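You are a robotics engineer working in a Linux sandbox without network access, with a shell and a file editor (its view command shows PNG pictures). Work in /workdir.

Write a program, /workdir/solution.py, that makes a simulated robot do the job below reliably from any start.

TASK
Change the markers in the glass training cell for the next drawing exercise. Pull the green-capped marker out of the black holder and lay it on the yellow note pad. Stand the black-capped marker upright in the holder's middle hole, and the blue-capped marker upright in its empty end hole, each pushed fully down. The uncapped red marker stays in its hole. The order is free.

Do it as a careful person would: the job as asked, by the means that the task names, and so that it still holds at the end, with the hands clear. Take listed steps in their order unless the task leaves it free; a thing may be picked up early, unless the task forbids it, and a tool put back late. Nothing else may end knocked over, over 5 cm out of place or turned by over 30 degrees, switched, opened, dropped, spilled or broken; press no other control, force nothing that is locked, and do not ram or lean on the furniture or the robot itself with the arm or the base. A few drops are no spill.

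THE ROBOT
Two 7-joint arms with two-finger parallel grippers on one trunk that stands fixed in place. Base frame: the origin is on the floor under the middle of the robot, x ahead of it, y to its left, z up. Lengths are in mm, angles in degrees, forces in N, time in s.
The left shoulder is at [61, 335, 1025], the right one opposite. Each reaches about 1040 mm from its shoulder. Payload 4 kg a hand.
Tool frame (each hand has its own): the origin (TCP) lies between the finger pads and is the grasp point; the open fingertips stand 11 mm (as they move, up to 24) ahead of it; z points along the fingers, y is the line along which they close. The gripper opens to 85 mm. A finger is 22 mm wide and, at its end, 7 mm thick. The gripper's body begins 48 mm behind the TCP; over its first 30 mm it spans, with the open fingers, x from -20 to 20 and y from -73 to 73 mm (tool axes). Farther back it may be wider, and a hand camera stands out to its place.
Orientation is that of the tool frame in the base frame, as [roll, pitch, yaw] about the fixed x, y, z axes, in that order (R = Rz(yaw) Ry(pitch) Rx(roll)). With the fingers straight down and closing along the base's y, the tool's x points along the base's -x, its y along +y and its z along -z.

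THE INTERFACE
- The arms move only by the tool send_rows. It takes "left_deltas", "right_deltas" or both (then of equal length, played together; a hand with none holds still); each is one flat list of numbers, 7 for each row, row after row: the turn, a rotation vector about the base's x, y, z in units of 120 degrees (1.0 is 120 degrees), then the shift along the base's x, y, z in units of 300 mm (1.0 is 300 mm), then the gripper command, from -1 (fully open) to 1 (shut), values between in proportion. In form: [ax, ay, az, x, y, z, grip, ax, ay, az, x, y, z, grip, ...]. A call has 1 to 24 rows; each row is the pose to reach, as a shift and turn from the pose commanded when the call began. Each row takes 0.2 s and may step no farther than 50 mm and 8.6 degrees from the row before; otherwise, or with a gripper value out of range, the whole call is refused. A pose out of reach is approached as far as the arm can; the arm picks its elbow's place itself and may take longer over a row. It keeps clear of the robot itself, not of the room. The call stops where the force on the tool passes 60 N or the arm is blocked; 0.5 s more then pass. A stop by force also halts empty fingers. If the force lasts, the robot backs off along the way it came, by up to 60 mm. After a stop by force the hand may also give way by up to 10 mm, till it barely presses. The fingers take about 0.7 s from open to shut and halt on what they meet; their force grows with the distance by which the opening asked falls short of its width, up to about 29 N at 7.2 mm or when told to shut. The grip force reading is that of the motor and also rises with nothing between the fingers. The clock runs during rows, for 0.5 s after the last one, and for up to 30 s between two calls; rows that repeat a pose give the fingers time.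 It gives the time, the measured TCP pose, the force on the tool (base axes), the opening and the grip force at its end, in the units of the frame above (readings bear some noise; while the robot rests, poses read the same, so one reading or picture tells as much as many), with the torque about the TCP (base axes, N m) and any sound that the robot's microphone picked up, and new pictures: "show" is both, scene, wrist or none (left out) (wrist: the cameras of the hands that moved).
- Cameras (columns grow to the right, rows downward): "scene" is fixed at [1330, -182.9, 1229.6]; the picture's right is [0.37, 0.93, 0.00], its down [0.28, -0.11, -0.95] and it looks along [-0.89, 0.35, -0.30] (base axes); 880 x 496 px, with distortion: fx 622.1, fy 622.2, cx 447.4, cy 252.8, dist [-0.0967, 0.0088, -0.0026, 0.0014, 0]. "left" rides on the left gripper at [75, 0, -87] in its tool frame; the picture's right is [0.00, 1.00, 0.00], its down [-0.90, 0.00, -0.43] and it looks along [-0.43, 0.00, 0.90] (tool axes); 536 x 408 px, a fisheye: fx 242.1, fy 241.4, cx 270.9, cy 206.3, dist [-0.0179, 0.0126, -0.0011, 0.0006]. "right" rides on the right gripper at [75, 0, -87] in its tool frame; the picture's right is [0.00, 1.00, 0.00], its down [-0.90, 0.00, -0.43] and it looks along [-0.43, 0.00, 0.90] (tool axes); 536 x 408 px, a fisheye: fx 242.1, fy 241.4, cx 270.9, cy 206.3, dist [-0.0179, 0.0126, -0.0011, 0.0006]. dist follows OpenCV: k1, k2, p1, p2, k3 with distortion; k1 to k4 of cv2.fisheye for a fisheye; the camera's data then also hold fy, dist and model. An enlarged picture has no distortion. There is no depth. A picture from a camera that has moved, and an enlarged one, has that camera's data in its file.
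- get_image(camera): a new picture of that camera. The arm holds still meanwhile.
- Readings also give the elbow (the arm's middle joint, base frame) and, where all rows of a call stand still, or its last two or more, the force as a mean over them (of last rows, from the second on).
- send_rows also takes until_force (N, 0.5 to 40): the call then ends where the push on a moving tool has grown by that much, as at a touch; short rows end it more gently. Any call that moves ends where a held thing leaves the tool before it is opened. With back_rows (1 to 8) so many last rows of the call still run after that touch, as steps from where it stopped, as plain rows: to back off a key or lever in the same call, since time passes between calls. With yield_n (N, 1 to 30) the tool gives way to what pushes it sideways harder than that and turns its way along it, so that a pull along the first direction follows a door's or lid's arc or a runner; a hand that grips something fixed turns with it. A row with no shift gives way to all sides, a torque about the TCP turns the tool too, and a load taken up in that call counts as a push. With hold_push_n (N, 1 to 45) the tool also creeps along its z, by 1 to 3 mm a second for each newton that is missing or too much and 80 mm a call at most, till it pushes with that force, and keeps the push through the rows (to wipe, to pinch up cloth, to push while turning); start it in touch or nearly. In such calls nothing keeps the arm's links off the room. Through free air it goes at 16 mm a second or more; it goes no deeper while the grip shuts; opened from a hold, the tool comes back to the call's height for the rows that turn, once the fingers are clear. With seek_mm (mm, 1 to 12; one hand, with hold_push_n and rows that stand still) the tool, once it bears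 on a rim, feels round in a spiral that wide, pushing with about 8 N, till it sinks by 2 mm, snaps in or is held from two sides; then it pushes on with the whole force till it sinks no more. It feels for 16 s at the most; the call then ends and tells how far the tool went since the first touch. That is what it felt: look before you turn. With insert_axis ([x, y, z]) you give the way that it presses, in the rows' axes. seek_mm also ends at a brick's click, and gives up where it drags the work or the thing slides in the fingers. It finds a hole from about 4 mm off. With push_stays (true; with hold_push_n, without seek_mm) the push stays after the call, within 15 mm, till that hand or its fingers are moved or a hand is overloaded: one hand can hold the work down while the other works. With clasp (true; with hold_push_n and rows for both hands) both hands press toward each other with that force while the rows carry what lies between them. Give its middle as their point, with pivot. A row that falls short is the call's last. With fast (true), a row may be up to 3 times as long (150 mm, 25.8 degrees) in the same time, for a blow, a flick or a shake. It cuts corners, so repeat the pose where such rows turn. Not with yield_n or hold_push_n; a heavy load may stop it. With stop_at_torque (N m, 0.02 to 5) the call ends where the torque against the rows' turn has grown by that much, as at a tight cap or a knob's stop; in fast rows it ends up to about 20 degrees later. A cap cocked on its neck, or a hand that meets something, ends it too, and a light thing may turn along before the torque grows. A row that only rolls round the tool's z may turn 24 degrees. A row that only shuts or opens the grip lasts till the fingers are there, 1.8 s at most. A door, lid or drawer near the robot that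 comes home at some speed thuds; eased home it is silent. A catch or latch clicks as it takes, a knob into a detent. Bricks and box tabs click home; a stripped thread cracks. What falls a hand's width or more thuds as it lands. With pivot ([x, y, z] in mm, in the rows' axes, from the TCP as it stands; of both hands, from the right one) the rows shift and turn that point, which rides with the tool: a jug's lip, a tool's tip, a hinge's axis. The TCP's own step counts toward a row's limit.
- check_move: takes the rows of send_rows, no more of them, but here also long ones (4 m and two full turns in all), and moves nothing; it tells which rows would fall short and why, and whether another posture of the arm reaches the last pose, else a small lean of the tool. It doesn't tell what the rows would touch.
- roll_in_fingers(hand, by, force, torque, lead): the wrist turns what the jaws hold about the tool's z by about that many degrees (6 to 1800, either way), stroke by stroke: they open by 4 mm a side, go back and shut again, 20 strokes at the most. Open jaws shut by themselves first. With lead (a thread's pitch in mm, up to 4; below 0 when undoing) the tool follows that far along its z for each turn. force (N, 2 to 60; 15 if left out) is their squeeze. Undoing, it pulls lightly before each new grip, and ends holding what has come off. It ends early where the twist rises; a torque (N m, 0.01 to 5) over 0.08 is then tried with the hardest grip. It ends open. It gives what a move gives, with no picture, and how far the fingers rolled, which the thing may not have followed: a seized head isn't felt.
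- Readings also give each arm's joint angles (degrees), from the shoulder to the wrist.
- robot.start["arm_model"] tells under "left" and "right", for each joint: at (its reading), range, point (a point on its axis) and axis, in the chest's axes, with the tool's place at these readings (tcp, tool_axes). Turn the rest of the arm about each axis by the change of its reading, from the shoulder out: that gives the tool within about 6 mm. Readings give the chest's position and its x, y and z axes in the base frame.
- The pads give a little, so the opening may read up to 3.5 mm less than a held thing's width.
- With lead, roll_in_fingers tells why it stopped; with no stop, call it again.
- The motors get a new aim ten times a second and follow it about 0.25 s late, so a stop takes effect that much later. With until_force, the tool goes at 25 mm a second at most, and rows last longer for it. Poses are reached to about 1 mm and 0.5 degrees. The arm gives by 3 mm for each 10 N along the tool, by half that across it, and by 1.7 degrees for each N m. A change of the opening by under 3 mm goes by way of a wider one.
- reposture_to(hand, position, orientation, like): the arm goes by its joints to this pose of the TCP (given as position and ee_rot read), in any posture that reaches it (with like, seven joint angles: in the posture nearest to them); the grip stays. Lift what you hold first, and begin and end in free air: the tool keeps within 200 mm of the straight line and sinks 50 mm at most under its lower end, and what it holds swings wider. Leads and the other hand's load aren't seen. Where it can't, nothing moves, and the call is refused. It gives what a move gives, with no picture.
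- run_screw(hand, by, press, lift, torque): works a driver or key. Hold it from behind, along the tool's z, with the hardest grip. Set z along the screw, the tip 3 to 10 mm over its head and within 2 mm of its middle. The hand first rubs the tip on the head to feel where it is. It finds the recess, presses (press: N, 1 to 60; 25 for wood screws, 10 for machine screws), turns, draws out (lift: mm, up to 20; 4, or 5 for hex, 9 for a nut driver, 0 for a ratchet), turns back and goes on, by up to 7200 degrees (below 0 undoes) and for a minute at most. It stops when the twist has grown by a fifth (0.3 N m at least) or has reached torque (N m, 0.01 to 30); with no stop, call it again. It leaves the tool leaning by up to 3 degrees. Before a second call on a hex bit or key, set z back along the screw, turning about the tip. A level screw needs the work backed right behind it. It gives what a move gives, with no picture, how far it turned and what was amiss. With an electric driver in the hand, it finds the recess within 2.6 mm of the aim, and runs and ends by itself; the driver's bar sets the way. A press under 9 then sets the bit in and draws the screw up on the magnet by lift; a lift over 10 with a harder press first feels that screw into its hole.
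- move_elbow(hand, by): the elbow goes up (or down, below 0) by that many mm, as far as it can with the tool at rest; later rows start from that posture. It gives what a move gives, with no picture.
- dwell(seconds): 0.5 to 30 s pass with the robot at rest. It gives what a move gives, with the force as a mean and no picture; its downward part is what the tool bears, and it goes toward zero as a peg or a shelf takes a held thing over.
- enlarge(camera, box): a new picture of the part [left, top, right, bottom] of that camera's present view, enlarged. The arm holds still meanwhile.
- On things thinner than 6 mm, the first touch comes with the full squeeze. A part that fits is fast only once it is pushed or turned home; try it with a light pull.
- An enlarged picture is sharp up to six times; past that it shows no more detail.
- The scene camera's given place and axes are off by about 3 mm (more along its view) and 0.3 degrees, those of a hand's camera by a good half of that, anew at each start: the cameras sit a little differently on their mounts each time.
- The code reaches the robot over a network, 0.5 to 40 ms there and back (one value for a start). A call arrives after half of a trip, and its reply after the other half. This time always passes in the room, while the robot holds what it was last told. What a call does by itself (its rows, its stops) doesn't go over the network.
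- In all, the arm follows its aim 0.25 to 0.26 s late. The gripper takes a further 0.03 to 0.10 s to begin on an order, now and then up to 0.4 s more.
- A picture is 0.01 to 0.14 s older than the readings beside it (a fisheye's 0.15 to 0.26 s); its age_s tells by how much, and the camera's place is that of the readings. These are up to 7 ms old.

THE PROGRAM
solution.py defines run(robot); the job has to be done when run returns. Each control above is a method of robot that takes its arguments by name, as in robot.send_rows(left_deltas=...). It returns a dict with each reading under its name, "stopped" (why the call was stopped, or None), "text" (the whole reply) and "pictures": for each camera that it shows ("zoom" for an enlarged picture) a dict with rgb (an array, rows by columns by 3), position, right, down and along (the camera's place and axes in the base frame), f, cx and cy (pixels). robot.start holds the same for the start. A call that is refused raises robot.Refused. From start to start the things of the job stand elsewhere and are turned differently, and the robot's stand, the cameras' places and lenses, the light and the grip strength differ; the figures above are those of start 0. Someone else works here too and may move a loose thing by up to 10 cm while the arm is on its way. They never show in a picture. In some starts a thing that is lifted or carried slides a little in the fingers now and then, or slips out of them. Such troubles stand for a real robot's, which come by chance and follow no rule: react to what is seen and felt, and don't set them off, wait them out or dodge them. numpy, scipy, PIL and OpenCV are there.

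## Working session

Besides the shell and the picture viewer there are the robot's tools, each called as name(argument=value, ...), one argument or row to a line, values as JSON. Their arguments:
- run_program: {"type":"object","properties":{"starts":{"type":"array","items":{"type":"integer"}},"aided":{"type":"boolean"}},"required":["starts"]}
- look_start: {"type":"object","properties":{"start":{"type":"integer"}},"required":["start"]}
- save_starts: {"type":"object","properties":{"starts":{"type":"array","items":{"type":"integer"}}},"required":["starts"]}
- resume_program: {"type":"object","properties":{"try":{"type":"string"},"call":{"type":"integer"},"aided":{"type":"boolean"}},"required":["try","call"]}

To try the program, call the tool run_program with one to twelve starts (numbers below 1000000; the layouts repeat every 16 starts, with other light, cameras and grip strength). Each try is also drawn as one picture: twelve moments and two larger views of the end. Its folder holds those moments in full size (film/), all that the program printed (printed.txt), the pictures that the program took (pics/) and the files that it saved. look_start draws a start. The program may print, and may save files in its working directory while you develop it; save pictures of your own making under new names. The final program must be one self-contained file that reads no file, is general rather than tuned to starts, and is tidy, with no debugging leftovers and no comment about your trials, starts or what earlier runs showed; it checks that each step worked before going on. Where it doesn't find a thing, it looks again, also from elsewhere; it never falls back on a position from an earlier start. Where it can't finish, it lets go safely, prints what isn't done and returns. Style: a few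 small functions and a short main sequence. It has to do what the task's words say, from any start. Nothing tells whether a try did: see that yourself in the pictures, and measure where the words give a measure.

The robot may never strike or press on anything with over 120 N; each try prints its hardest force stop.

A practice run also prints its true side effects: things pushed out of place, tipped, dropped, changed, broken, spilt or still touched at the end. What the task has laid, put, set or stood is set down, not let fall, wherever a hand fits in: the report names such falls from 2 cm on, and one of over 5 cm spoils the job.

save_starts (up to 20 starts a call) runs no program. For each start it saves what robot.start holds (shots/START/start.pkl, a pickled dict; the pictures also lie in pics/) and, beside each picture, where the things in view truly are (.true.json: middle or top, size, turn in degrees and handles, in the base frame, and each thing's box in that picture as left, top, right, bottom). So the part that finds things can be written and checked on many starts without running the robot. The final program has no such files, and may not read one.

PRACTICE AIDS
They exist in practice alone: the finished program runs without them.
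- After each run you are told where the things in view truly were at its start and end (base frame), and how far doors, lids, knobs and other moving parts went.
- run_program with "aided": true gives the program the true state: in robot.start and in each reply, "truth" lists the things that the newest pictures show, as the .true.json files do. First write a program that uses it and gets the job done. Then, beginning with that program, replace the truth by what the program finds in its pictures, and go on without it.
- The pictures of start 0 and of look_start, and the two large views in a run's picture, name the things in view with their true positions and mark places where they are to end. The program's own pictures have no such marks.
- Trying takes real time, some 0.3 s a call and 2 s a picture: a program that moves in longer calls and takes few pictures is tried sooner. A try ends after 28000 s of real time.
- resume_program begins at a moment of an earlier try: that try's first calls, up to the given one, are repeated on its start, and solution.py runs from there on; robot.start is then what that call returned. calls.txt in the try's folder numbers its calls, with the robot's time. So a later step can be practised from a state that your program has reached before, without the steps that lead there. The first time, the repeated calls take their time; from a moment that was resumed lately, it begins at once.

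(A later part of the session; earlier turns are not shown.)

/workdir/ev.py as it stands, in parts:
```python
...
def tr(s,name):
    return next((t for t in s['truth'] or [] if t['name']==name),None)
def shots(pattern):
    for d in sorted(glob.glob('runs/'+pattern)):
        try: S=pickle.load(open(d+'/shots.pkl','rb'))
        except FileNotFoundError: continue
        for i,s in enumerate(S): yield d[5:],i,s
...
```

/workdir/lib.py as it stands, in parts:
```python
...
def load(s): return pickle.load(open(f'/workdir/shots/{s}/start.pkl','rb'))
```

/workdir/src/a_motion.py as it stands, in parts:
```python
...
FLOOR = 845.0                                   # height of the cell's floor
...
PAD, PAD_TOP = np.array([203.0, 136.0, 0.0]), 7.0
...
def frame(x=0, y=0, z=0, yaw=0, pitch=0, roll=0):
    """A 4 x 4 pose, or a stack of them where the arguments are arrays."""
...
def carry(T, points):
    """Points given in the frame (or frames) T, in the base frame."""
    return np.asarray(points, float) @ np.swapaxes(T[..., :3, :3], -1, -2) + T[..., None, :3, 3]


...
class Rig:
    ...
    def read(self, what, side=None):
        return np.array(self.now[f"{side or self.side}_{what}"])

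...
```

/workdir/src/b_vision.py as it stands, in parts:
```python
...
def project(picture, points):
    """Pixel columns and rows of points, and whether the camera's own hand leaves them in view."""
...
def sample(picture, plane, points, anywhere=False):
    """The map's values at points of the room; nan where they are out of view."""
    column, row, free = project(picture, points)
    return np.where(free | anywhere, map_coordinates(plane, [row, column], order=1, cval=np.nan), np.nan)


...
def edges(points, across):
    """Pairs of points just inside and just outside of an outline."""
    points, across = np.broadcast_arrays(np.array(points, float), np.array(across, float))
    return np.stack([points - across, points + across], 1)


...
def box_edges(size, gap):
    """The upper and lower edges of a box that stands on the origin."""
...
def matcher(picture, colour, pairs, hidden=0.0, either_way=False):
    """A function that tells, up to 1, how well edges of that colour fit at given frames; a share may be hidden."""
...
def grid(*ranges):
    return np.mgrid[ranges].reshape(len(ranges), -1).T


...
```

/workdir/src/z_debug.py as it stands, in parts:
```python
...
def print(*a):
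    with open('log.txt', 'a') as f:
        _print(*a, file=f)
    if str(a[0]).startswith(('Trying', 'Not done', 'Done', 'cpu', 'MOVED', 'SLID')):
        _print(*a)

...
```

run_program(
  starts=[3,8,12,19,29,14,15,16,17,18,20,42],
  aided=true,
)

```text
start 3: the program ran to its end; ended at 42 s after 37 calls; force stops 0; side effects: none; picture: runs/010_start3/film.png
truly, at the start (base frame, mm): green marker middle [739.0, 381.0, 943.0], turned 180.0 degrees; note pad middle [667.0, 35.0, 850.0], turned 75.0 degrees; black marker middle [672.0, 355.0, 851.0], turned 159.0 degrees; blue marker middle [766.0, 222.0, 851.0], turned -90.0 degrees; black marker holder third hole top [739.0, 381.0, 877.0], turned -179.0 degrees; cell door middle [251.0, 501.0, 1227.0], turned to 105.0 degrees (shut 0.0, open 110.0); marker cap middle [739.0, 381.0, 999.0], turned 180.0 degrees; marker cap middle [655.0, 302.0, 852.0], turned 159.0 degrees
truly, at the end (base frame, mm): green marker middle [739.0, 381.0, 943.0], turned 180.0 degrees; note pad middle [667.0, 35.0, 850.0], turned 75.0 degrees; black marker middle [672.0, 355.0, 851.0], turned 159.0 degrees; black marker holder second hole top [778.0, 381.0, 877.0], turned -179.0 degrees; blue marker middle [766.0, 222.0, 851.0], turned -90.0 degrees; black marker holder third hole top [739.0, 381.0, 877.0], turned -179.0 degrees; marker cap middle [822.0, 224.0, 852.0], turned -90.0 degrees; marker cap middle [655.0, 302.0, 852.0], turned 159.0 degrees; peg middle [961.0, 35.0, 863.0], turned 180.0 degrees; marker cap middle [739.0, 381.0, 999.0], turned 180.0 degrees; peg middle [970.0, -24.0, 863.0], turned 180.0 degrees; red marker middle [816.0, 382.0, 943.0], turned 180.0 degrees; peg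 middle [1021.0, 43.0, 863.0], turned 180.0 degrees; black marker holder middle [789.0, 382.0, 876.0], turned -179.0 degrees; peg board middle [1025.0, 14.0, 852.0], turned -172.0 degrees; practice block middle [958.0, 298.0, 876.0], turned 167.0 degrees
truly, parts that move: cell door turns from 0 (shut) to 110 (open) degrees: 105 at the start, 105 to 105 on the way, 105 at the end
cpu 3.362917007

start 8: the program ran to its end; ended at 37 s after 31 calls; force stops 0; side effects: none; picture: runs/010_start8/film.png
truly, at the start (base frame, mm): green marker middle [739.0, 281.0, 943.0], turned 180.0 degrees; note pad middle [783.0, -95.0, 848.0], turned -171.0 degrees; black marker middle [672.0, 255.0, 851.0], turned 159.0 degrees; black marker holder second hole top [778.0, 281.0, 877.0], turned -179.0 degrees; blue marker middle [766.0, 122.0, 851.0], turned -90.0 degrees; black marker holder third hole top [739.0, 281.0, 877.0], turned -179.0 degrees; cell door middle [251.0, 401.0, 1227.0], turned to 105.0 degrees (shut 0.0, open 110.0)
truly, at the end (base frame, mm): green marker middle [739.0, 281.0, 943.0], turned 180.0 degrees; note pad middle [783.0, -95.0, 848.0], turned -171.0 degrees; black marker middle [672.0, 255.0, 851.0], turned 159.0 degrees; black marker holder second hole top [778.0, 281.0, 877.0], turned -179.0 degrees; blue marker middle [766.0, 122.0, 851.0], turned -90.0 degrees; black marker holder third hole top [739.0, 281.0, 877.0], turned -179.0 degrees; marker cap middle [739.0, 281.0, 999.0], turned 180.0 degrees; marker cap middle [655.0, 202.0, 852.0], turned 159.0 degrees; red marker middle [816.0, 282.0, 943.0], turned 180.0 degrees; black marker holder middle [789.0, 282.0, 876.0], turned -179.0 degrees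; cell door middle [251.0, 401.0, 1227.0], turned to 105.0 degrees (shut 0.0, open 110.0); marker cap middle [822.0, 124.0, 852.0], turned -90.0 degrees
truly, parts that move: cell door turns from 0 (shut) to 110 (open) degrees: 105 at the start, 105 to 105 on the way, 105 at the end
Trying (110, -90, 220) no clear way for the arm
cpu 4.477812414

start 12: the program ran to its end; ended at 40 s after 36 calls; force stops 0; side effects: none; picture: runs/010_start12/film.png
truly, at the start (base frame, mm): green marker middle [689.0, 331.0, 943.0], turned 180.0 degrees; note pad middle [627.0, 8.0, 850.0], turned 142.0 degrees; black marker middle [622.0, 305.0, 851.0], turned 159.0 degrees; black marker holder second hole top [728.0, 332.0, 877.0], turned -179.0 degrees; blue marker middle [716.0, 172.0, 851.0], turned -90.0 degrees; black marker holder third hole top [689.0, 331.0, 877.0], turned -179.0 degrees; cell door middle [201.0, 451.0, 1227.0], turned to 105.0 degrees (shut 0.0, open 110.0); marker cap middle [689.0, 331.0, 999.0], turned 180.0 degrees; marker cap middle [605.0, 252.0, 852.0], turned 159.0 degrees; marker cap middle [702.0, 376.0, 852.0], turned 89.0 degrees; red marker middle [766.0, 332.0, 943.0], turned 180.0 degrees
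truly, at the end (base frame, mm): green marker middle [689.0, 331.0, 943.0], turned 180.0 degrees; note pad middle [627.0, 8.0, 850.0], turned 142.0 degrees; black marker middle [622.0, 305.0, 851.0], turned 159.0 degrees; black marker holder second hole top [728.0, 332.0, 877.0], turned -179.0 degrees; blue marker middle [716.0, 172.0, 851.0], turned -90.0 degrees; black marker holder third hole top [689.0, 331.0, 877.0], turned -179.0 degrees; marker cap middle [772.0, 174.0, 852.0], turned -90.0 degrees; marker cap middle [605.0, 252.0, 852.0], turned 159.0 degrees; peg middle [911.0, -15.0, 863.0], turned 180.0 degrees; marker cap middle [689.0, 331.0, 999.0], turned 180.0 degrees; peg middle [920.0, -74.0, 863.0], turned 180.0 degrees; red marker middle [766.0, 332.0, 943.0], turned 180.0 degrees; peg middle [971.0, -7.0, 863.0], turned 180.0 degrees; black marker holder middle [739.0, 332.0, 876.0], turned -179.0 degrees; peg board middle [975.0, -36.0, 852.0], turned -172.0 degrees; practice block middle [908.0, 248.0, 876.0], turned 167.0 degrees
truly, parts that move: cell door turns from 0 (shut) to 110 (open) degrees: 105 at the start, 105 to 105 on the way, 105 at the end
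cpu 3.34564698

start 19: the program ran to its end; ended at 42 s after 36 calls; force stops 0; side effects: none; picture: runs/010_start19/film.png
truly, at the start (base frame, mm): green marker middle [739.0, 381.0, 943.0], turned 180.0 degrees; note pad middle [667.0, 35.0, 850.0], turned 75.0 degrees; black marker middle [672.0, 355.0, 851.0], turned 159.0 degrees; black marker holder second hole top [778.0, 381.0, 877.0], turned -179.0 degrees; blue marker middle [766.0, 222.0, 851.0], turned -90.0 degrees; black marker holder third hole top [739.0, 381.0, 877.0], turned -179.0 degrees; cell door middle [251.0, 501.0, 1227.0], turned to 105.0 degrees (shut 0.0, open 110.0); marker cap middle [655.0, 302.0, 852.0], turned 159.0 degrees; marker cap middle [739.0, 381.0, 999.0], turned 180.0 degrees
truly, at the end (base frame, mm): green marker middle [739.0, 381.0, 943.0], turned 180.0 degrees; note pad middle [667.0, 35.0, 850.0], turned 75.0 degrees; black marker middle [672.0, 355.0, 851.0], turned 159.0 degrees; black marker holder second hole top [778.0, 381.0, 877.0], turned -179.0 degrees; blue marker middle [766.0, 222.0, 851.0], turned -90.0 degrees; black marker holder third hole top [739.0, 381.0, 877.0], turned -179.0 degrees; marker cap middle [822.0, 224.0, 852.0], turned -90.0 degrees; marker cap middle [655.0, 302.0, 852.0], turned 159.0 degrees; peg middle [961.0, 35.0, 863.0], turned 180.0 degrees; marker cap middle [739.0, 381.0, 999.0], turned 180.0 degrees; peg middle [970.0, -24.0, 863.0], turned 180.0 degrees; red marker middle [816.0, 382.0, 943.0], turned 180.0 degrees; peg middle [1021.0, 43.0, 863.0], turned 180.0 degrees; peg board middle [1025.0, 14.0, 852.0], turned -172.0 degrees; black marker holder middle [789.0, 382.0, 876.0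], turned -179.0 degrees; practice block middle [958.0, 298.0, 876.0], turned 167.0 degrees
truly, parts that move: cell door turns from 0 (shut) to 110 (open) degrees: 105 at the start, 105 to 105 on the way, 105 at the end
cpu 3.713348417

start 29: the program ran to its end; ended at 43 s after 37 calls; force stops 0; side effects: none; picture: runs/010_start29/film.png
truly, at the start (base frame, mm): green marker middle [739.0, 381.0, 943.0], turned 180.0 degrees; note pad middle [755.0, 18.0, 848.0], turned -161.0 degrees; black marker middle [672.0, 355.0, 851.0], turned 159.0 degrees; black marker holder second hole top [778.0, 381.0, 877.0], turned -179.0 degrees; blue marker middle [766.0, 222.0, 851.0], turned -90.0 degrees; black marker holder third hole top [739.0, 381.0, 877.0], turned -179.0 degrees; cell door middle [251.0, 501.0, 1227.0], turned to 105.0 degrees (shut 0.0, open 110.0); cell door handle middle [-15.0, 618.0, 1170.0], turned to 0.0 degrees (shut 0.0, open 90.0)
truly, at the end (base frame, mm): green marker middle [739.0, 381.0, 943.0], turned 180.0 degrees; note pad middle [755.0, 18.0, 848.0], turned -161.0 degrees; black marker middle [672.0, 355.0, 851.0], turned 159.0 degrees; black marker holder second hole top [778.0, 381.0, 877.0], turned -179.0 degrees; blue marker middle [766.0, 222.0, 851.0], turned -90.0 degrees; black marker holder third hole top [739.0, 381.0, 877.0], turned -179.0 degrees; marker cap middle [822.0, 224.0, 852.0], turned -90.0 degrees; marker cap middle [655.0, 302.0, 852.0], turned 159.0 degrees; peg middle [961.0, 35.0, 863.0], turned 180.0 degrees; marker cap middle [739.0, 381.0, 999.0], turned 180.0 degrees; peg middle [970.0, -24.0, 863.0], turned 180.0 degrees; red marker middle [816.0, 382.0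, 943.0], turned 180.0 degrees; peg middle [1021.0, 43.0, 863.0], turned 180.0 degrees; black marker holder middle [789.0, 382.0, 876.0], turned -179.0 degrees; peg board middle [1025.0, 14.0, 852.0], turned -172.0 degrees; practice block middle [958.0, 298.0, 876.0], turned 167.0 degrees
truly, parts that move: cell door turns from 0 (shut) to 110 (open) degrees: 105 at the start, 105 to 105 on the way, 105 at the end; cell door handle turns from 0 (shut) to 90 (open) degrees: 0 at the start, 0 to 0 on the way, 0 at the end
cpu 3.341453113

start 14: the program ran to its end; ended at 45 s after 38 calls; force stops 0; side effects: none; picture: runs/010_start14/film.png
truly, at the start (base frame, mm): green marker middle [689.0, 331.0, 943.0], turned 180.0 degrees; note pad middle [683.0, -69.0, 848.0], turned 43.0 degrees; black marker middle [622.0, 305.0, 851.0], turned 159.0 degrees; black marker holder second hole top [728.0, 332.0, 877.0], turned -179.0 degrees; blue marker middle [716.0, 172.0, 851.0], turned -90.0 degrees; black marker holder third hole top [689.0, 331.0, 877.0], turned -179.0 degrees; cell door middle [201.0, 451.0, 1227.0], turned to 105.0 degrees (shut 0.0, open 110.0); marker cap middle [605.0, 252.0, 852.0], turned 159.0 degrees; marker cap middle [689.0, 331.0, 999.0], turned 180.0 degrees
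truly, at the end (base frame, mm): green marker middle [689.0, 331.0, 943.0], turned 180.0 degrees; note pad middle [683.0, -69.0, 848.0], turned 43.0 degrees; black marker middle [622.0, 305.0, 851.0], turned 159.0 degrees; black marker holder second hole top [728.0, 332.0, 877.0], turned -179.0 degrees; blue marker middle [716.0, 172.0, 851.0], turned -90.0 degrees; black marker holder third hole top [689.0, 331.0, 877.0], turned -179.0 degrees; marker cap middle [772.0, 174.0, 852.0], turned -90.0 degrees; marker cap middle [605.0, 252.0, 852.0], turned 159.0 degrees; peg middle [911.0, -15.0, 863.0], turned 180.0 degrees; marker cap middle [689.0, 331.0, 999.0], turned 180.0 degrees; peg middle [920.0, -74.0, 863.0], turned 180.0 degrees; red marker middle [766.0, 332.0, 943.0], turned 180.0 degrees; peg middle [971.0, -7.0, 863.0], turned 180.0 degrees; peg board middle [975.0, -36.0, 852.0], turned -172.0 degrees; black marker holder middle [739.0, 332.0, 876.0], turned -179.0 degrees; practice block middle [908.0, 248.0, 876.0], turned 167.0 degrees
truly, parts that move: cell door turns from 0 (shut) to 110 (open) degrees: 105 at the start, 105 to 105 on the way, 105 at the end
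cpu 3.068026283

start 15: the program ran to its end; ended at 47 s after 38 calls; force stops 0; side effects: none; picture: runs/010_start15/film.png
truly, at the start (base frame, mm): green marker middle [689.0, 281.0, 943.0], turned -180.0 degrees; note pad middle [601.0, -66.0, 850.0], turned -111.0 degrees; black marker middle [622.0, 256.0, 851.0], turned 159.0 degrees; black marker holder second hole top [728.0, 282.0, 877.0], turned -179.0 degrees; blue marker middle [716.0, 122.0, 851.0], turned -90.0 degrees; black marker holder third hole top [689.0, 281.0, 877.0], turned -179.0 degrees; cell door middle [201.0, 401.0, 1227.0], turned to 105.0 degrees (shut 0.0, open 110.0); marker cap middle [689.0, 281.0, 999.0], turned -180.0 degrees
truly, at the end (base frame, mm): green marker middle [689.0, 281.0, 943.0], turned -180.0 degrees; note pad middle [601.0, -66.0, 850.0], turned -111.0 degrees; black marker middle [622.0, 256.0, 851.0], turned 159.0 degrees; black marker holder second hole top [728.0, 282.0, 877.0], turned -179.0 degrees; blue marker middle [716.0, 122.0, 851.0], turned -90.0 degrees; black marker holder third hole top [689.0, 281.0, 877.0], turned -179.0 degrees; marker cap middle [772.0, 124.0, 852.0], turned -90.0 degrees; marker cap middle [605.0, 202.0, 852.0], turned 159.0 degrees; peg middle [911.0, -65.0, 863.0], turned 180.0 degrees; marker cap middle [689.0, 281.0, 999.0], turned -180.0 degrees; peg middle [920.0, -124.0, 863.0], turned 180.0 degrees; red marker middle [766.0, 282.0, 943.0], turned -180.0 degrees; peg middle [971.0, -56.0, 863.0], turned 180.0 degrees; peg board middle [975.0, -86.0, 852.0], turned -172.0 degrees; black marker holder middle [739.0, 282.0, 876.0], turned -179.0 degrees; practice block middle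 [908.0, 198.0, 876.0], turned 167.0 degrees
truly, parts that move: cell door turns from 0 (shut) to 110 (open) degrees: 105 at the start, 105 to 105 on the way, 105 at the end
cpu 3.753742468

start 16: the program ran to its end; ended at 39 s after 32 calls; force stops 0; side effects: none; picture: runs/010_start16/film.png
truly, at the start (base frame, mm): green marker middle [739.0, 281.0, 943.0], turned 180.0 degrees; note pad middle [695.0, -80.0, 850.0], turned 108.0 degrees; black marker middle [672.0, 255.0, 851.0], turned 159.0 degrees; black marker holder second hole top [778.0, 281.0, 877.0], turned -179.0 degrees; blue marker middle [766.0, 122.0, 851.0], turned -90.0 degrees; black marker holder third hole top [739.0, 281.0, 877.0], turned -179.0 degrees; cell door middle [251.0, 401.0, 1227.0], turned to 105.0 degrees (shut 0.0, open 110.0); cell door handle middle [-15.0, 518.0, 1170.0], turned to 0.0 degrees (shut 0.0, open 90.0); marker cap middle [655.0, 202.0, 852.0], turned 159.0 degrees
truly, at the end (base frame, mm): green marker middle [739.0, 281.0, 943.0], turned 180.0 degrees; note pad middle [695.0, -80.0, 850.0], turned 108.0 degrees; black marker middle [672.0, 255.0, 851.0], turned 159.0 degrees; black marker holder second hole top [778.0, 281.0, 877.0], turned -179.0 degrees; blue marker middle [766.0, 122.0, 851.0], turned -90.0 degrees; black marker holder third hole top [739.0, 281.0, 877.0], turned -179.0 degrees; marker cap middle [739.0, 281.0, 999.0], turned 180.0 degrees; marker cap middle [655.0, 202.0, 852.0], turned 159.0 degrees; red marker middle [816.0, 282.0, 943.0], turned 180.0 degrees; black marker holder middle [789.0, 282.0, 876.0], turned -179.0 degrees; marker cap middle [752.0, 326.0, 852.0], turned 89.0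 degrees; marker cap middle [822.0, 124.0, 852.0], turned -90.0 degrees; cell door middle [251.0, 401.0, 1227.0], turned to 105.0 degrees (shut 0.0, open 110.0)
truly, parts that move: cell door turns from 0 (shut) to 110 (open) degrees: 105 at the start, 105 to 105 on the way, 105 at the end; cell door handle turns from 0 (shut) to 90 (open) degrees: 0 at the start, 0 to 0 on the way, 0 at the end
Trying (110, -90, 220) no clear way for the arm
cpu 4.509061971

start 17: the program ran to its end; ended at 48 s after 39 calls; force stops 0; side effects: none; picture: runs/010_start17/film.png
truly, at the start (base frame, mm): green marker middle [689.0, 331.0, 943.0], turned 180.0 degrees; note pad middle [637.0, -30.0, 850.0], turned 137.0 degrees; black marker middle [622.0, 305.0, 851.0], turned 159.0 degrees; black marker holder second hole top [728.0, 332.0, 877.0], turned -179.0 degrees; blue marker middle [716.0, 172.0, 851.0], turned -90.0 degrees; black marker holder third hole top [689.0, 331.0, 877.0], turned -179.0 degrees; cell door middle [201.0, 451.0, 1227.0], turned to 105.0 degrees (shut 0.0, open 110.0); marker cap middle [689.0, 331.0, 999.0], turned 180.0 degrees; marker cap middle [605.0, 252.0, 852.0], turned 159.0 degrees; marker cap middle [702.0, 376.0, 852.0], turned 89.0 degrees
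truly, at the end (base frame, mm): green marker middle [689.0, 331.0, 943.0], turned 180.0 degrees; note pad middle [637.0, -30.0, 850.0], turned 137.0 degrees; black marker middle [622.0, 305.0, 851.0], turned 159.0 degrees; black marker holder second hole top [728.0, 332.0, 877.0], turned -179.0 degrees; blue marker middle [716.0, 172.0, 851.0], turned -90.0 degrees; black marker holder third hole top [689.0, 331.0, 877.0], turned -179.0 degrees; marker cap middle [772.0, 174.0, 852.0], turned -90.0 degrees; marker cap middle [605.0, 252.0, 852.0], turned 159.0 degrees; peg middle [911.0, -15.0, 863.0], turned 180.0 degrees; marker cap middle [689.0, 331.0, 999.0], turned 180.0 degrees; peg middle [920.0, -74.0, 863.0], turned 180.0 degrees; red marker middle [766.0, 332.0, 943.0], turned 180.0 degrees; peg middle [971.0, -7.0, 863.0], turned 180.0 degrees; peg board middle [975.0, -36.0, 852.0], turned -172.0 degrees; black marker holder middle [739.0, 332.0, 876.0], turned -179.0 degrees; practice block middle [908.0, 248.0, 876.0], turned 167.0 degrees
truly, parts that move: cell door turns from 0 (shut) to 110 (open) degrees: 105 at the start, 105 to 105 on the way, 105 at the end
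cpu 3.485492491

start 18: the program ran to its end; ended at 44 s after 38 calls; force stops 0; side effects: none; picture: runs/010_start18/film.png
truly, at the start (base frame, mm): green marker middle [689.0, 281.0, 943.0], turned -180.0 degrees; note pad middle [709.0, -132.0, 848.0], turned 129.0 degrees; black marker middle [622.0, 256.0, 851.0], turned 159.0 degrees; black marker holder second hole top [728.0, 282.0, 877.0], turned -179.0 degrees; blue marker middle [716.0, 122.0, 851.0], turned -90.0 degrees; black marker holder third hole top [689.0, 281.0, 877.0], turned -179.0 degrees; cell door middle [201.0, 401.0, 1227.0], turned to 105.0 degrees (shut 0.0, open 110.0); marker cap middle [689.0, 281.0, 999.0], turned -180.0 degrees
truly, at the end (base frame, mm): green marker middle [689.0, 281.0, 943.0], turned -180.0 degrees; note pad middle [709.0, -132.0, 848.0], turned 129.0 degrees; black marker middle [622.0, 256.0, 851.0], turned 159.0 degrees; black marker holder second hole top [728.0, 282.0, 877.0], turned -179.0 degrees; blue marker middle [716.0, 122.0, 851.0], turned -90.0 degrees; black marker holder third hole top [689.0, 281.0, 877.0], turned -179.0 degrees; marker cap middle [772.0, 124.0, 852.0], turned -90.0 degrees; marker cap middle [605.0, 202.0, 852.0], turned 159.0 degrees; peg middle [911.0, -65.0, 863.0], turned 180.0 degrees; marker cap middle [689.0, 281.0, 999.0], turned -180.0 degrees; peg middle [920.0, -124.0, 863.0], turned 180.0 degrees; red marker middle [766.0, 282.0, 943.0], turned -180.0 degrees; peg middle [971.0, -56.0, 863.0], turned 180.0 degrees; peg board middle [975.0, -86.0, 852.0], turned -172.0 degrees; black marker holder middle [739.0, 282.0, 876.0], turned -179.0 degrees; practice block middle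 [908.0, 198.0, 876.0], turned 167.0 degrees
truly, parts that move: cell door turns from 0 (shut) to 110 (open) degrees: 105 at the start, 105 to 105 on the way, 105 at the end
cpu 3.008387374

start 20: the program ran to its end; ended at 42 s after 37 calls; force stops 0; side effects: none; picture: runs/010_start20/film.png
truly, at the start (base frame, mm): green marker middle [739.0, 331.0, 943.0], turned 180.0 degrees; note pad middle [624.0, -21.0, 850.0], turned 19.0 degrees; black marker middle [672.0, 305.0, 851.0], turned 159.0 degrees; black marker holder second hole top [778.0, 331.0, 877.0], turned -179.0 degrees; blue marker middle [766.0, 172.0, 851.0], turned -90.0 degrees; black marker holder third hole top [739.0, 331.0, 877.0], turned -179.0 degrees; cell door middle [251.0, 451.0, 1227.0], turned to 105.0 degrees (shut 0.0, open 110.0)
truly, at the end (base frame, mm): green marker middle [739.0, 331.0, 943.0], turned 180.0 degrees; note pad middle [624.0, -21.0, 850.0], turned 19.0 degrees; black marker middle [672.0, 305.0, 851.0], turned 159.0 degrees; black marker holder second hole top [778.0, 331.0, 877.0], turned -179.0 degrees; blue marker middle [766.0, 172.0, 851.0], turned -90.0 degrees; black marker holder third hole top [739.0, 331.0, 877.0], turned -179.0 degrees; marker cap middle [822.0, 174.0, 852.0], turned -90.0 degrees; marker cap middle [655.0, 252.0, 852.0], turned 159.0 degrees; peg middle [961.0, -15.0, 863.0], turned 180.0 degrees; peg middle [970.0, -74.0, 863.0], turned 180.0 degrees; marker cap middle [739.0, 331.0, 999.0], turned 180.0 degrees; peg middle [1021.0, -7.0, 863.0], turned 180.0 degrees; red marker middle [816.0, 332.0, 943.0], turned 180.0 degrees; peg board middle [1025.0, -36.0, 852.0], turned -172.0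 degrees; black marker holder middle [789.0, 332.0, 876.0], turned -179.0 degrees; practice block middle [958.0, 248.0, 876.0], turned 167.0 degrees
truly, parts that move: cell door turns from 0 (shut) to 110 (open) degrees: 105 at the start, 105 to 105 on the way, 105 at the end
cpu 3.065391013

start 42: the program ran to its end; ended at 40 s after 36 calls; force stops 0; side effects: none; picture: runs/010_start42/film.png
truly, at the start (base frame, mm): green marker middle [686.0, -288.0, 943.0], turned 135.0 degrees; note pad middle [427.0, -479.0, 850.0], turned 73.0 degrees; black marker middle [621.0, -259.0, 851.0], turned 114.0 degrees; black marker holder second hole top [714.0, -315.0, 877.0], turned 136.0 degrees; blue marker middle [593.0, -420.0, 851.0], turned -135.0 degrees; black marker holder third hole top [686.0, -288.0, 877.0], turned 136.0 degrees; cell door middle [426.0, 141.0, 1227.0], turned to 105.0 degrees (shut 0.0, open 110.0); marker cap middle [571.0, -285.0, 852.0], turned 114.0 degrees; marker cap middle [686.0, -288.0, 999.0], turned 135.0 degrees
truly, at the end (base frame, mm): green marker middle [686.0, -288.0, 943.0], turned 135.0 degrees; note pad middle [427.0, -479.0, 850.0], turned 73.0 degrees; black marker middle [621.0, -259.0, 851.0], turned 114.0 degrees; black marker holder second hole top [714.0, -315.0, 877.0], turned 136.0 degrees; blue marker middle [593.0, -420.0, 851.0], turned -135.0 degrees; black marker holder third hole top [686.0, -288.0, 877.0], turned 136.0 degrees; cell door middle [426.0, 141.0, 1227.0], turned to 105.0 degrees (shut 0.0, open 110.0); marker cap middle [634.0, -458.0, 852.0], turned -135.0 degrees; marker cap middle [571.0, -285.0, 852.0], turned 114.0 degrees; peg middle [599.0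, -690.0, 863.0], turned 135.0 degrees; peg middle [563.0, -738.0, 863.0], turned 135.0 degrees; marker cap middle [686.0, -288.0, 999.0], turned 135.0 degrees; peg middle [647.0, -726.0, 863.0], turned 135.0 degrees; red marker middle [741.0, -342.0, 943.0], turned 135.0 degrees; peg board middle [629.0, -750.0, 852.0], turned 143.0 degrees; black marker holder middle [722.0, -323.0, 876.0], turned 136.0 degrees
truly, parts that move: cell door turns from 0 (shut) to 110 (open) degrees: 105 at the start, 105 to 105 on the way, 105 at the end
cpu 3.205692916
```

```bash
cd /workdir; cat > e4.py <<'E'
exec(open('ev.py').read())
from PIL import Image,ImageDraw
rows={}
for run,i,s in shots('010*'):
    t=tr(s,'note pad')
    if t is None or s['tag'] in('start left','start right'): continue
    c,r,_=project(s['pic'],np.array(t['centre'],float))
    im=Image.fromarray(s['pic']['rgb']).crop((int(c)-110,int(r)-80,int(c)+110,int(r)+80)); ImageDraw.Draw(im).text((2,2),f'{run[4:]} {i}',fill=(255,0,0))
    rows.setdefault(run,[]).append(im)
W=Image.new('RGB',(220*7,160*len(rows)))
for j,ims in enumerate(rows.values()):
    for i,im in enumerate(ims): W.paste(im,(220*i,160*j))
W.save('pics/a.png')
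E
python e4.py; grep -h -m9 'q\[' runs/010_start12/log.txt | tail -5 | cut -c1-150; grep -h -m1 -B2 SHOT runs/010_start{19,29,3,42}/log.txt | grep 'q\[' | cut -c1-150
```

```text
#5 t10 travel p[ 423.7  222.3 1149.5] F[1.2 0.4 0.1] w85.3 q[-42  -9 -55  95   0  68 -88]   
#6 t12 travel p[ 467.7  190.8 1147.7] F[ 0.8 -0.7 -0.2] w85.3 q[-28   1 -53  91  10  65 -65]   
#7 t13 travel p[ 519.8  163.7 1127.2] F[ 0.2 -0.2  1.2] w85.3 q[ -9  14 -42  82  18  69 -49]   
#8 t15 travel p[ 576.5  138.8 1094.5] F[ 0.3 -0.4  0.3] w85.3 q[  1  27 -38  69  25  76 -36]   
#11 t17 travel p[ 592.6  193.1 1105.4] F[ 0.1 -0.5  0.1] w85.3 q[  0  24 -26  68  17  76 -24]   
#7 t14 travel p[ 528.9  231.9 1097.6] F[0.  0.3 0.9] w85.3 q[-15  26 -61  80  43  85 -58]   
#8 t16 travel p[ 626.7  182.8 1094.4] F[-0.2 -1.2 -0.1] w85.3 q[ -7  34 -48  62  33  80 -33]   
#8 t14 travel p[ 562.2  218.8 1113. ] F[ 0.5  0.  -0.8] w85.0 q[-19  28 -53  69  22  82 -57]   
#9 t16 travel p[ 626.6  188.1 1094.8] F[-0.4  0.5 -0.5] w85.0 q[ -8  35 -51  62  35  81 -34]   
#8 t15 travel p[ 582.6  229.3 1108.1] F[-0.4 -0.4  1.4] w85.1 q[ 49  31  72  73 -36  83  49]   
#9 t17 travel p[ 626.9  188.3 1094.9] F[0.4 0.9 0.7] w85.1 q[ 47  37  70  65 -41  84  23]   
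#7 t12 travel p[ 412.8 -368.  1120.2] F[ 0.4 -0.2  0.9] w84.9 q[ -2   7 -28  95  36  89 -92]   
#8 t14 travel p[ 470.2 -352.3 1094.8] F[0.3 0.1 0.4] w84.9 q[-14   9 -25  90  18  76 -70]   
```

View /workdir/pics/a.png

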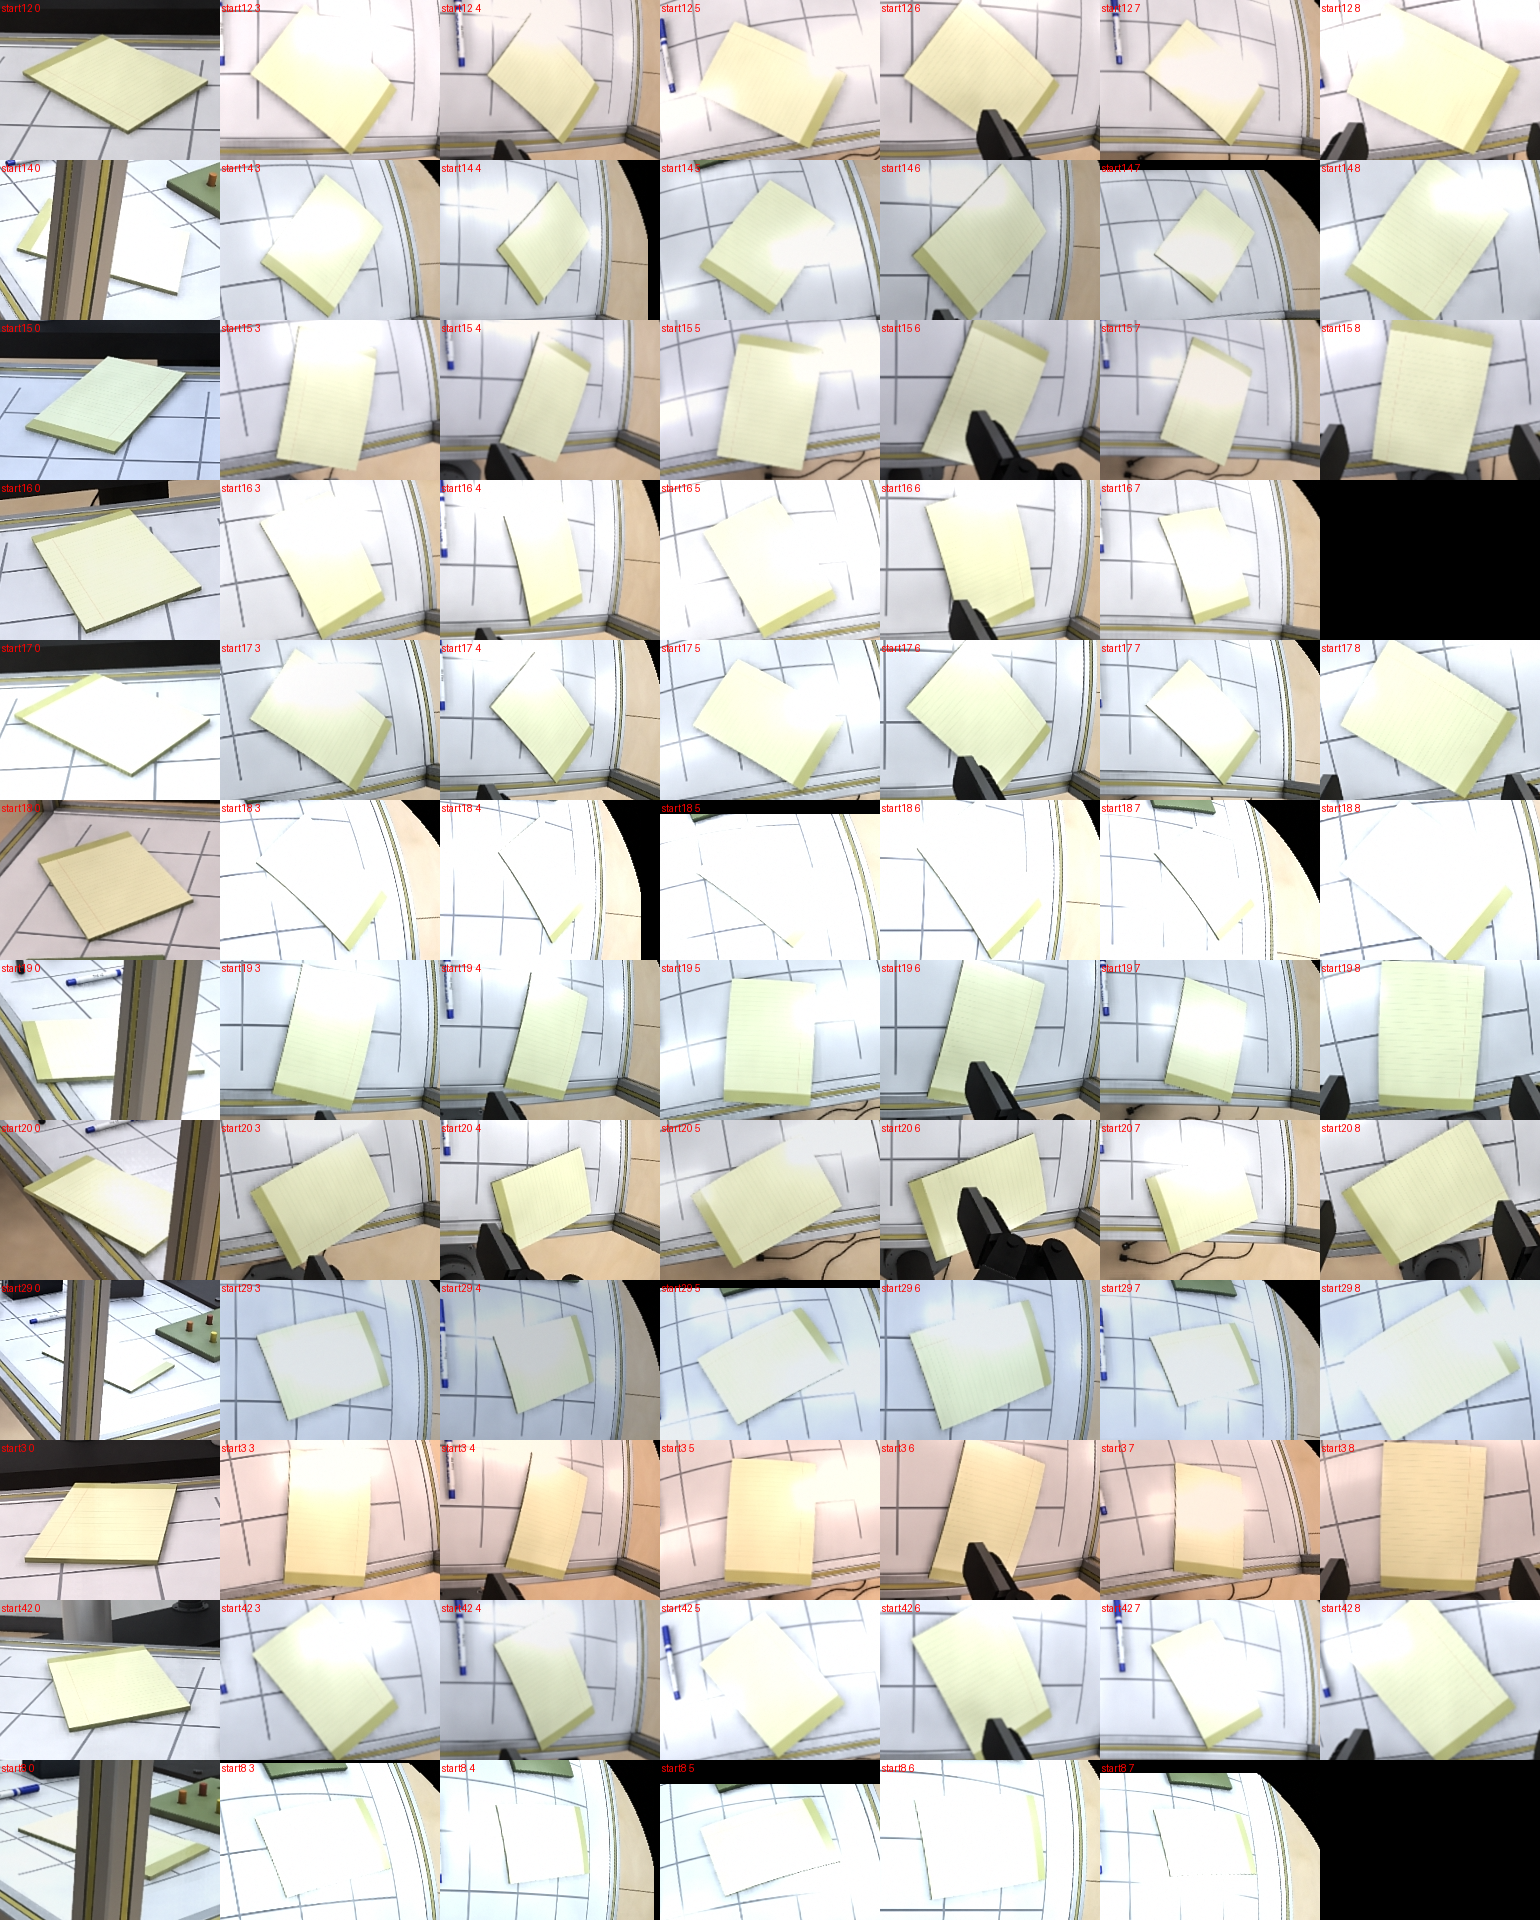

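```bash
cd /workdir; cat > e5.py <<'E'
exec(open('ev.py').read())
from PIL import Image,ImageDraw
# pad-frame orthophotos to measure the strip, and plane values
ims=[]
for run,i,s in shots('010_start[13]*'):
    t=tr(s,'note pad')
    if t is None or i not in (0,3,8): continue
    T=frame(*t['centre'][:2],t['centre'][2]+3,t['yaw']+90)
    x,y=np.meshgrid(np.arange(-130,130),np.arange(-90,90)); P=carry(T,np.dstack([x,y,0*x]).reshape(-1,3))
    rgb=np.dstack([np.nan_to_num(sample(s['pic'],s['pic']['rgb'][...,c].astype(float),P,True)).reshape(x.shape) for c in range(3)]).astype(np.uint8)
    im=Image.fromarray(rgb); d=ImageDraw.Draw(im); d.text((2,2),f'{run[4:]} {i}',fill=(255,0,0))
    for v in range(-100,101,20): d.line([(130+v,170),(130+v,180)],fill=(255,0,0))
    ims.append(im)
W=Image.new('RGB',(260*6,180*4))
for i,im in enumerate(ims[:24]): W.paste(im,(260*(i%6),180*(i//6)))
W.save('pics/a.png')
E
python e5.py
```

```text
(no output)
```

View /workdir/pics/a.png

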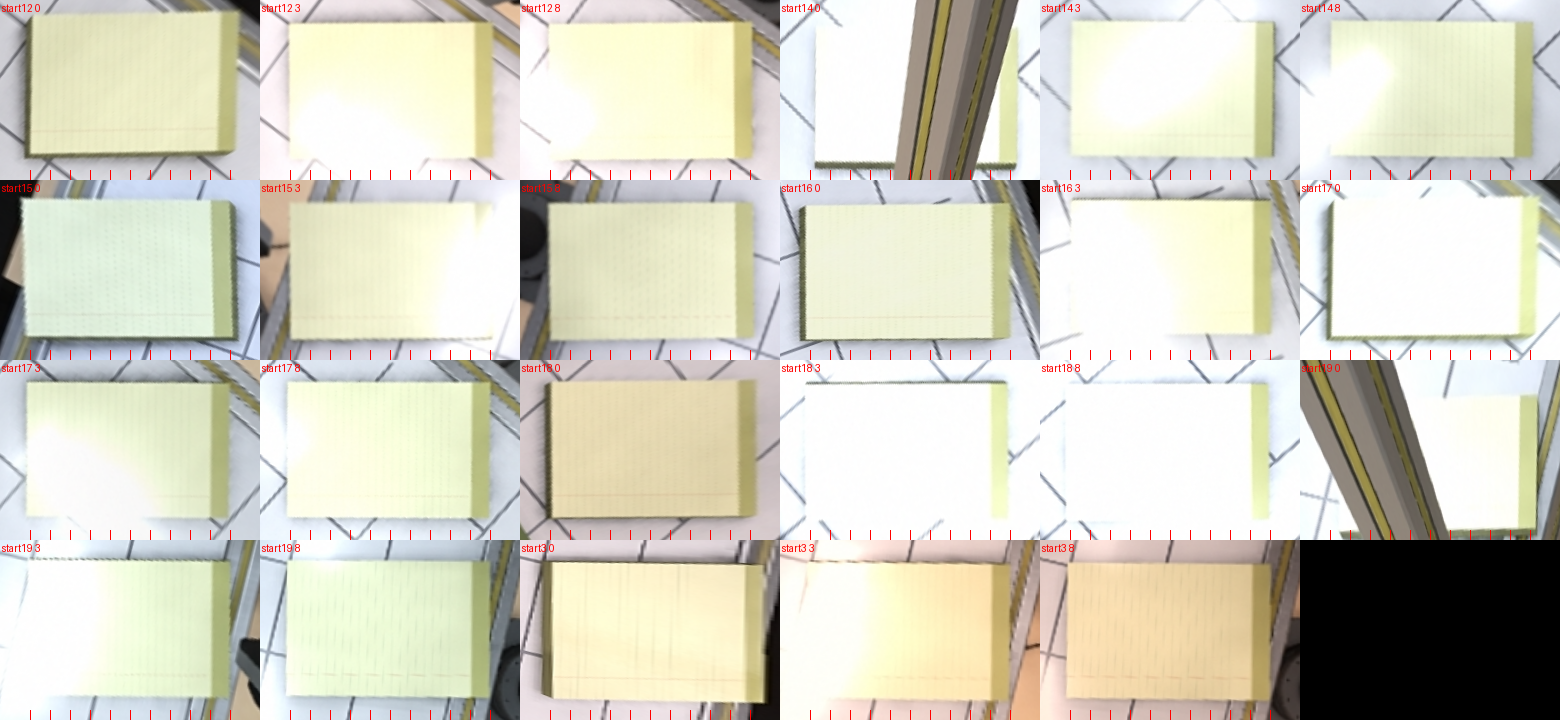

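```bash
cd /workdir; cat > e6.py <<'E'
exec(open('ev.py').read())
_tint=tint
def tint(picture,colour):
    if colour!='paper': return _tint(picture,colour)
    rgb=cv2.blur(picture['rgb'].astype(np.float32),(2,2)); least=rgb.min(2)
    r,g,b=np.moveaxis(rgb/rgb[least>=np.percentile(least,85)].mean(0),2,0)+.03
    return GAIN*(np.minimum(r,g)-b)/(g+.1)
GAIN=6
PAD_TOP=6.5
outline=np.concatenate([box_edges(PAD,g) for g in (3,9)])
strip=carry(frame(93),edges([[0,y,0] for y in range(-60,61,12) for _ in (0,1)],np.array([[7,0,0],[-7,0,0]]*11)))+np.array([[7,0,0],[-7,0,0]]*11)[:,None]
side=box_edges(PAD,1)[:,::-1]*1.0
side=np.stack([box_edges(PAD,0)[:,0]-(0,0,3),box_edges(PAD,6)[:,0]],1)
inner=grid(np.s_[-90:80:13],np.s_[-58:59:13],np.s_[0:1]); inner=inner+np.random.default_rng(0).uniform(-4,4,inner.shape)*(1,1,0)
G=grid(np.s_[40:330:7],np.s_[-250:251:7],np.s_[0:360:6])
out={}
runs={}
for run,i,s in shots('010*'): runs.setdefault(run,[]).append(s)
for run,S in runs.items():
    cell=S[0]['cell']; t=tr(S[3],'note pad'); true=frame(*t['centre'][:2],FLOOR+PAD_TOP,t['yaw']+90)
    res=[]
    T=cell@frame(G[:,0],G[:,1],PAD_TOP,G[:,2])
    # local refinement set around the truth
    L=true@frame(*grid(np.s_[-6:7:2],np.s_[-6:7:2],np.s_[0:1],np.s_[-2:3:1]).T)
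    T=np.r_[L,T]
    for s in [S[0],*S[3:6]]:
        p=s['pic']; ms=[matcher(p,'paper',outline),matcher(p,'paper',strip),matcher(p,'black',side)]
        dark=tint(p,'black'); dark=cv2.morphologyEx(dark,cv2.MORPH_TOPHAT,np.ones((7,7)))
        ms.append(lambda T: np.nan_to_num(np.tanh(10*sample(p,dark,carry(T,inner[::2])))).mean(1))
        res.append(np.array([np.concatenate([m(part) for part in np.array_split(T,60)]) for m in ms],np.float32))
    out[run]=(np.array(res),np.linalg.norm((T-true)[:,:2,3],axis=1).astype(np.float32),len(L))
    print(run,flush=True)
pickle.dump(out,open('/tmp/pad.pkl','wb'))
E
timeout 580 python e6.py
```

```text
010_start12
010_start14
010_start15
010_start16
010_start17
010_start18
010_start19
010_start20
010_start29
010_start3
010_start42
010_start8
```

```bash
cd /workdir; cat > e7.py <<'E'
import pickle,numpy as np,sys
np.set_printoptions(precision=2,suppress=True,linewidth=200)
out=pickle.load(open('/tmp/pad.pkl','rb'))
for run,(R,d,n) in out.items():
    print(run[4:].ljust(8),' | '.join(str(R[k][:,:n][:,(np.array([1,.5,.5,0])@R[k][:,:n]).argmax()]) for k in range(4)))
for w in ([1,0,0,0],[1,.5,.5,0],[1,.5,1,-.5],[1,.4,1,-1],[1,.7,1,-1],[1,1,2,-2]):
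  for sets in ([1],[0,1],[0,1,3],[0,1,2,3]):
    a=[]
    for run,(R,d,n) in out.items():
        s=np.einsum('j,kjn->n',np.array(w,np.float32),R[sets])/len(sets)
        a.append((s[:n].max(),s[d>30].max()))
    a=np.array(a); print(w,str(sets).ljust(12),'true',np.sort(a[:,0])[:3],'false',np.sort(a[:,1])[-2:],'margin',np.sort(a[:,0]-a[:,1])[:4])
E
python e7.py
```

```text
start12  [0.17 0.   0.04 0.01] | [0.59 0.92 0.15 0.01] | [0.58 0.65 0.21 0.04] | [0.74 0.95 0.13 0.04]
start14  [0. 0. 0. 0.] | [0.8  0.96 0.15 0.01] | [0.8  0.95 0.23 0.04] | [0.8  0.94 0.08 0.03]
start15  [0.02 0.   0.   0.  ] | [0.5  0.12 0.15 0.03] | [0.55 0.67 0.15 0.02] | [0.71 0.9  0.16 0.04]
start16  [0.08 0.   0.02 0.  ] | [0.6  0.97 0.16 0.01] | [0.43 0.48 0.19 0.01] | [0.62 0.98 0.13 0.  ]
start17  [ 0.08  0.   -0.03  0.  ] | [0.74 0.95 0.22 0.04] | [0.59 0.73 0.26 0.03] | [0.78 0.91 0.15 0.02]
start18  [0. 0. 0. 0.] | [0.43 0.97 0.16 0.  ] | [0.28 0.84 0.21 0.  ] | [0.17 0.16 0.08 0.  ]
start19  [0.19 0.87 0.14 0.  ] | [0.43 0.43 0.17 0.02] | [0.51 0.   0.24 0.04] | [0.77 0.85 0.12 0.03]
start20  [0.2  0.86 0.13 0.01] | [0.66 0.65 0.16 0.05] | [0.54 0.39 0.22 0.04] | [0.68 0.93 0.15 0.05]
start29  [0. 0. 0. 0.] | [0.93 0.87 0.19 0.03] | [0.72 0.87 0.19 0.04] | [0.73 0.82 0.15 0.03]
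start3   [0. 0. 0. 0.] | [0.52 0.89 0.19 0.02] | [0.51 0.   0.25 0.03] | [0.73 0.9  0.08 0.02]
start42  [0.03 0.   0.06 0.  ] | [0.8  0.91 0.13 0.02] | [0.55 0.52 0.19 0.03] | [0.68 0.95 0.03 0.01]
start8   [0. 0. 0. 0.] | [0.42 0.84 0.08 0.  ] | [0.46 0.96 0.11 0.01] | [0.49 0.79 0.08 0.01]
[1, 0, 0, 0] [1]          true [0.42 0.43 0.43] false [0.5  0.54] margin [0.01 0.02 0.03 0.04]
[1, 0, 0, 0] [0, 1]       true [0.21 0.22 0.26] false [0.29 0.32] margin [-0.1  -0.08  0.    0.02]
[1, 0, 0, 0] [0, 1, 3]    true [0.19 0.3  0.41] false [0.33 0.34] margin [-0.13 -0.02  0.07  0.09]
[1, 0, 0, 0] [0, 1, 2, 3] true [0.21 0.33 0.42] false [0.3  0.34] margin [-0.04  0.07  0.11  0.13]
[1, 0.5, 0.5, 0] [1]          true [0.63 0.72 0.88] false [0.84 0.87] margin [-0.18 -0.12  0.04  0.2 ]
[1, 0.5, 0.5, 0] [0, 1]       true [0.32 0.44 0.5 ] false [0.64 0.69] margin [-0.2  -0.19 -0.05 -0.03]
[1, 0.5, 0.5, 0] [0, 1, 3]    true [0.41 0.6  0.6 ] false [0.69 0.69] margin [-0.28  0.01  0.03  0.15]
[1, 0.5, 0.5, 0] [0, 1, 2, 3] true [0.51 0.69 0.69] false [0.61 0.64] margin [-0.05  0.14  0.15  0.17]
[1, 0.5, 1, -0.5] [1]          true [0.69 0.79 0.92] false [0.87 0.88] margin [-0.07 -0.06  0.05  0.27]
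[1, 0.5, 1, -0.5] [0, 1]       true [0.35 0.46 0.54] false [0.57 0.66] margin [-0.15 -0.12  0.01  0.05]
[1, 0.5, 1, -0.5] [0, 1, 3]    true [0.45 0.63 0.64] false [0.64 0.66] margin [-0.21  0.07  0.1   0.22]
[1, 0.5, 1, -0.5] [0, 1, 2, 3] true [0.56 0.72 0.74] false [0.55 0.58] margin [0.02 0.2  0.22 0.25]
[1, 0.4, 1, -1] [1]          true [0.66 0.74 0.83] false [0.73 0.74] margin [0.06 0.07 0.09 0.32]
[1, 0.4, 1, -1] [0, 1]       true [0.33 0.42 0.49] false [0.39 0.55] margin [-0.06 -0.02  0.04  0.16]
[1, 0.4, 1, -1] [0, 1, 3]    true [0.41 0.57 0.6 ] false [0.45 0.56] margin [-0.15  0.13  0.18  0.28]
[1, 0.4, 1, -1] [0, 1, 2, 3] true [0.51 0.65 0.68] false [0.45 0.49] margin [0.06 0.25 0.26 0.29]
[1, 0.7, 1, -1] [1]          true [0.7  0.87 1.08] false [1.02 1.04] margin [-0.2  -0.1   0.04  0.29]
[1, 0.7, 1, -1] [0, 1]       true [0.35 0.54 0.63] false [0.62 0.84] margin [-0.21 -0.2  -0.03  0.06]
[1, 0.7, 1, -1] [0, 1, 3]    true [0.52 0.7  0.73] false [0.7  0.85] margin [-0.33  0.04  0.11  0.23]
[1, 0.7, 1, -1] [0, 1, 2, 3] true [0.65 0.81 0.83] false [0.66 0.67] margin [-0.02  0.18  0.21  0.24]
[1, 1, 2, -2] [1]          true [0.9  1.14 1.42] false [1.4 1.4] margin [-0.27 -0.17  0.02  0.36]
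[1, 1, 2, -2] [0, 1]       true [0.45 0.71 0.85] false [0.76 1.07] margin [-0.26 -0.21 -0.02  0.12]
[1, 1, 2, -2] [0, 1, 3]    true [0.7  0.88 0.95] false [0.92 1.08] margin [-0.37  0.05  0.12  0.24]
[1, 1, 2, -2] [0, 1, 2, 3] true [0.9  1.03 1.05] false [0.85 0.9 ] margin [0.05 0.17 0.25 0.3 ]
```

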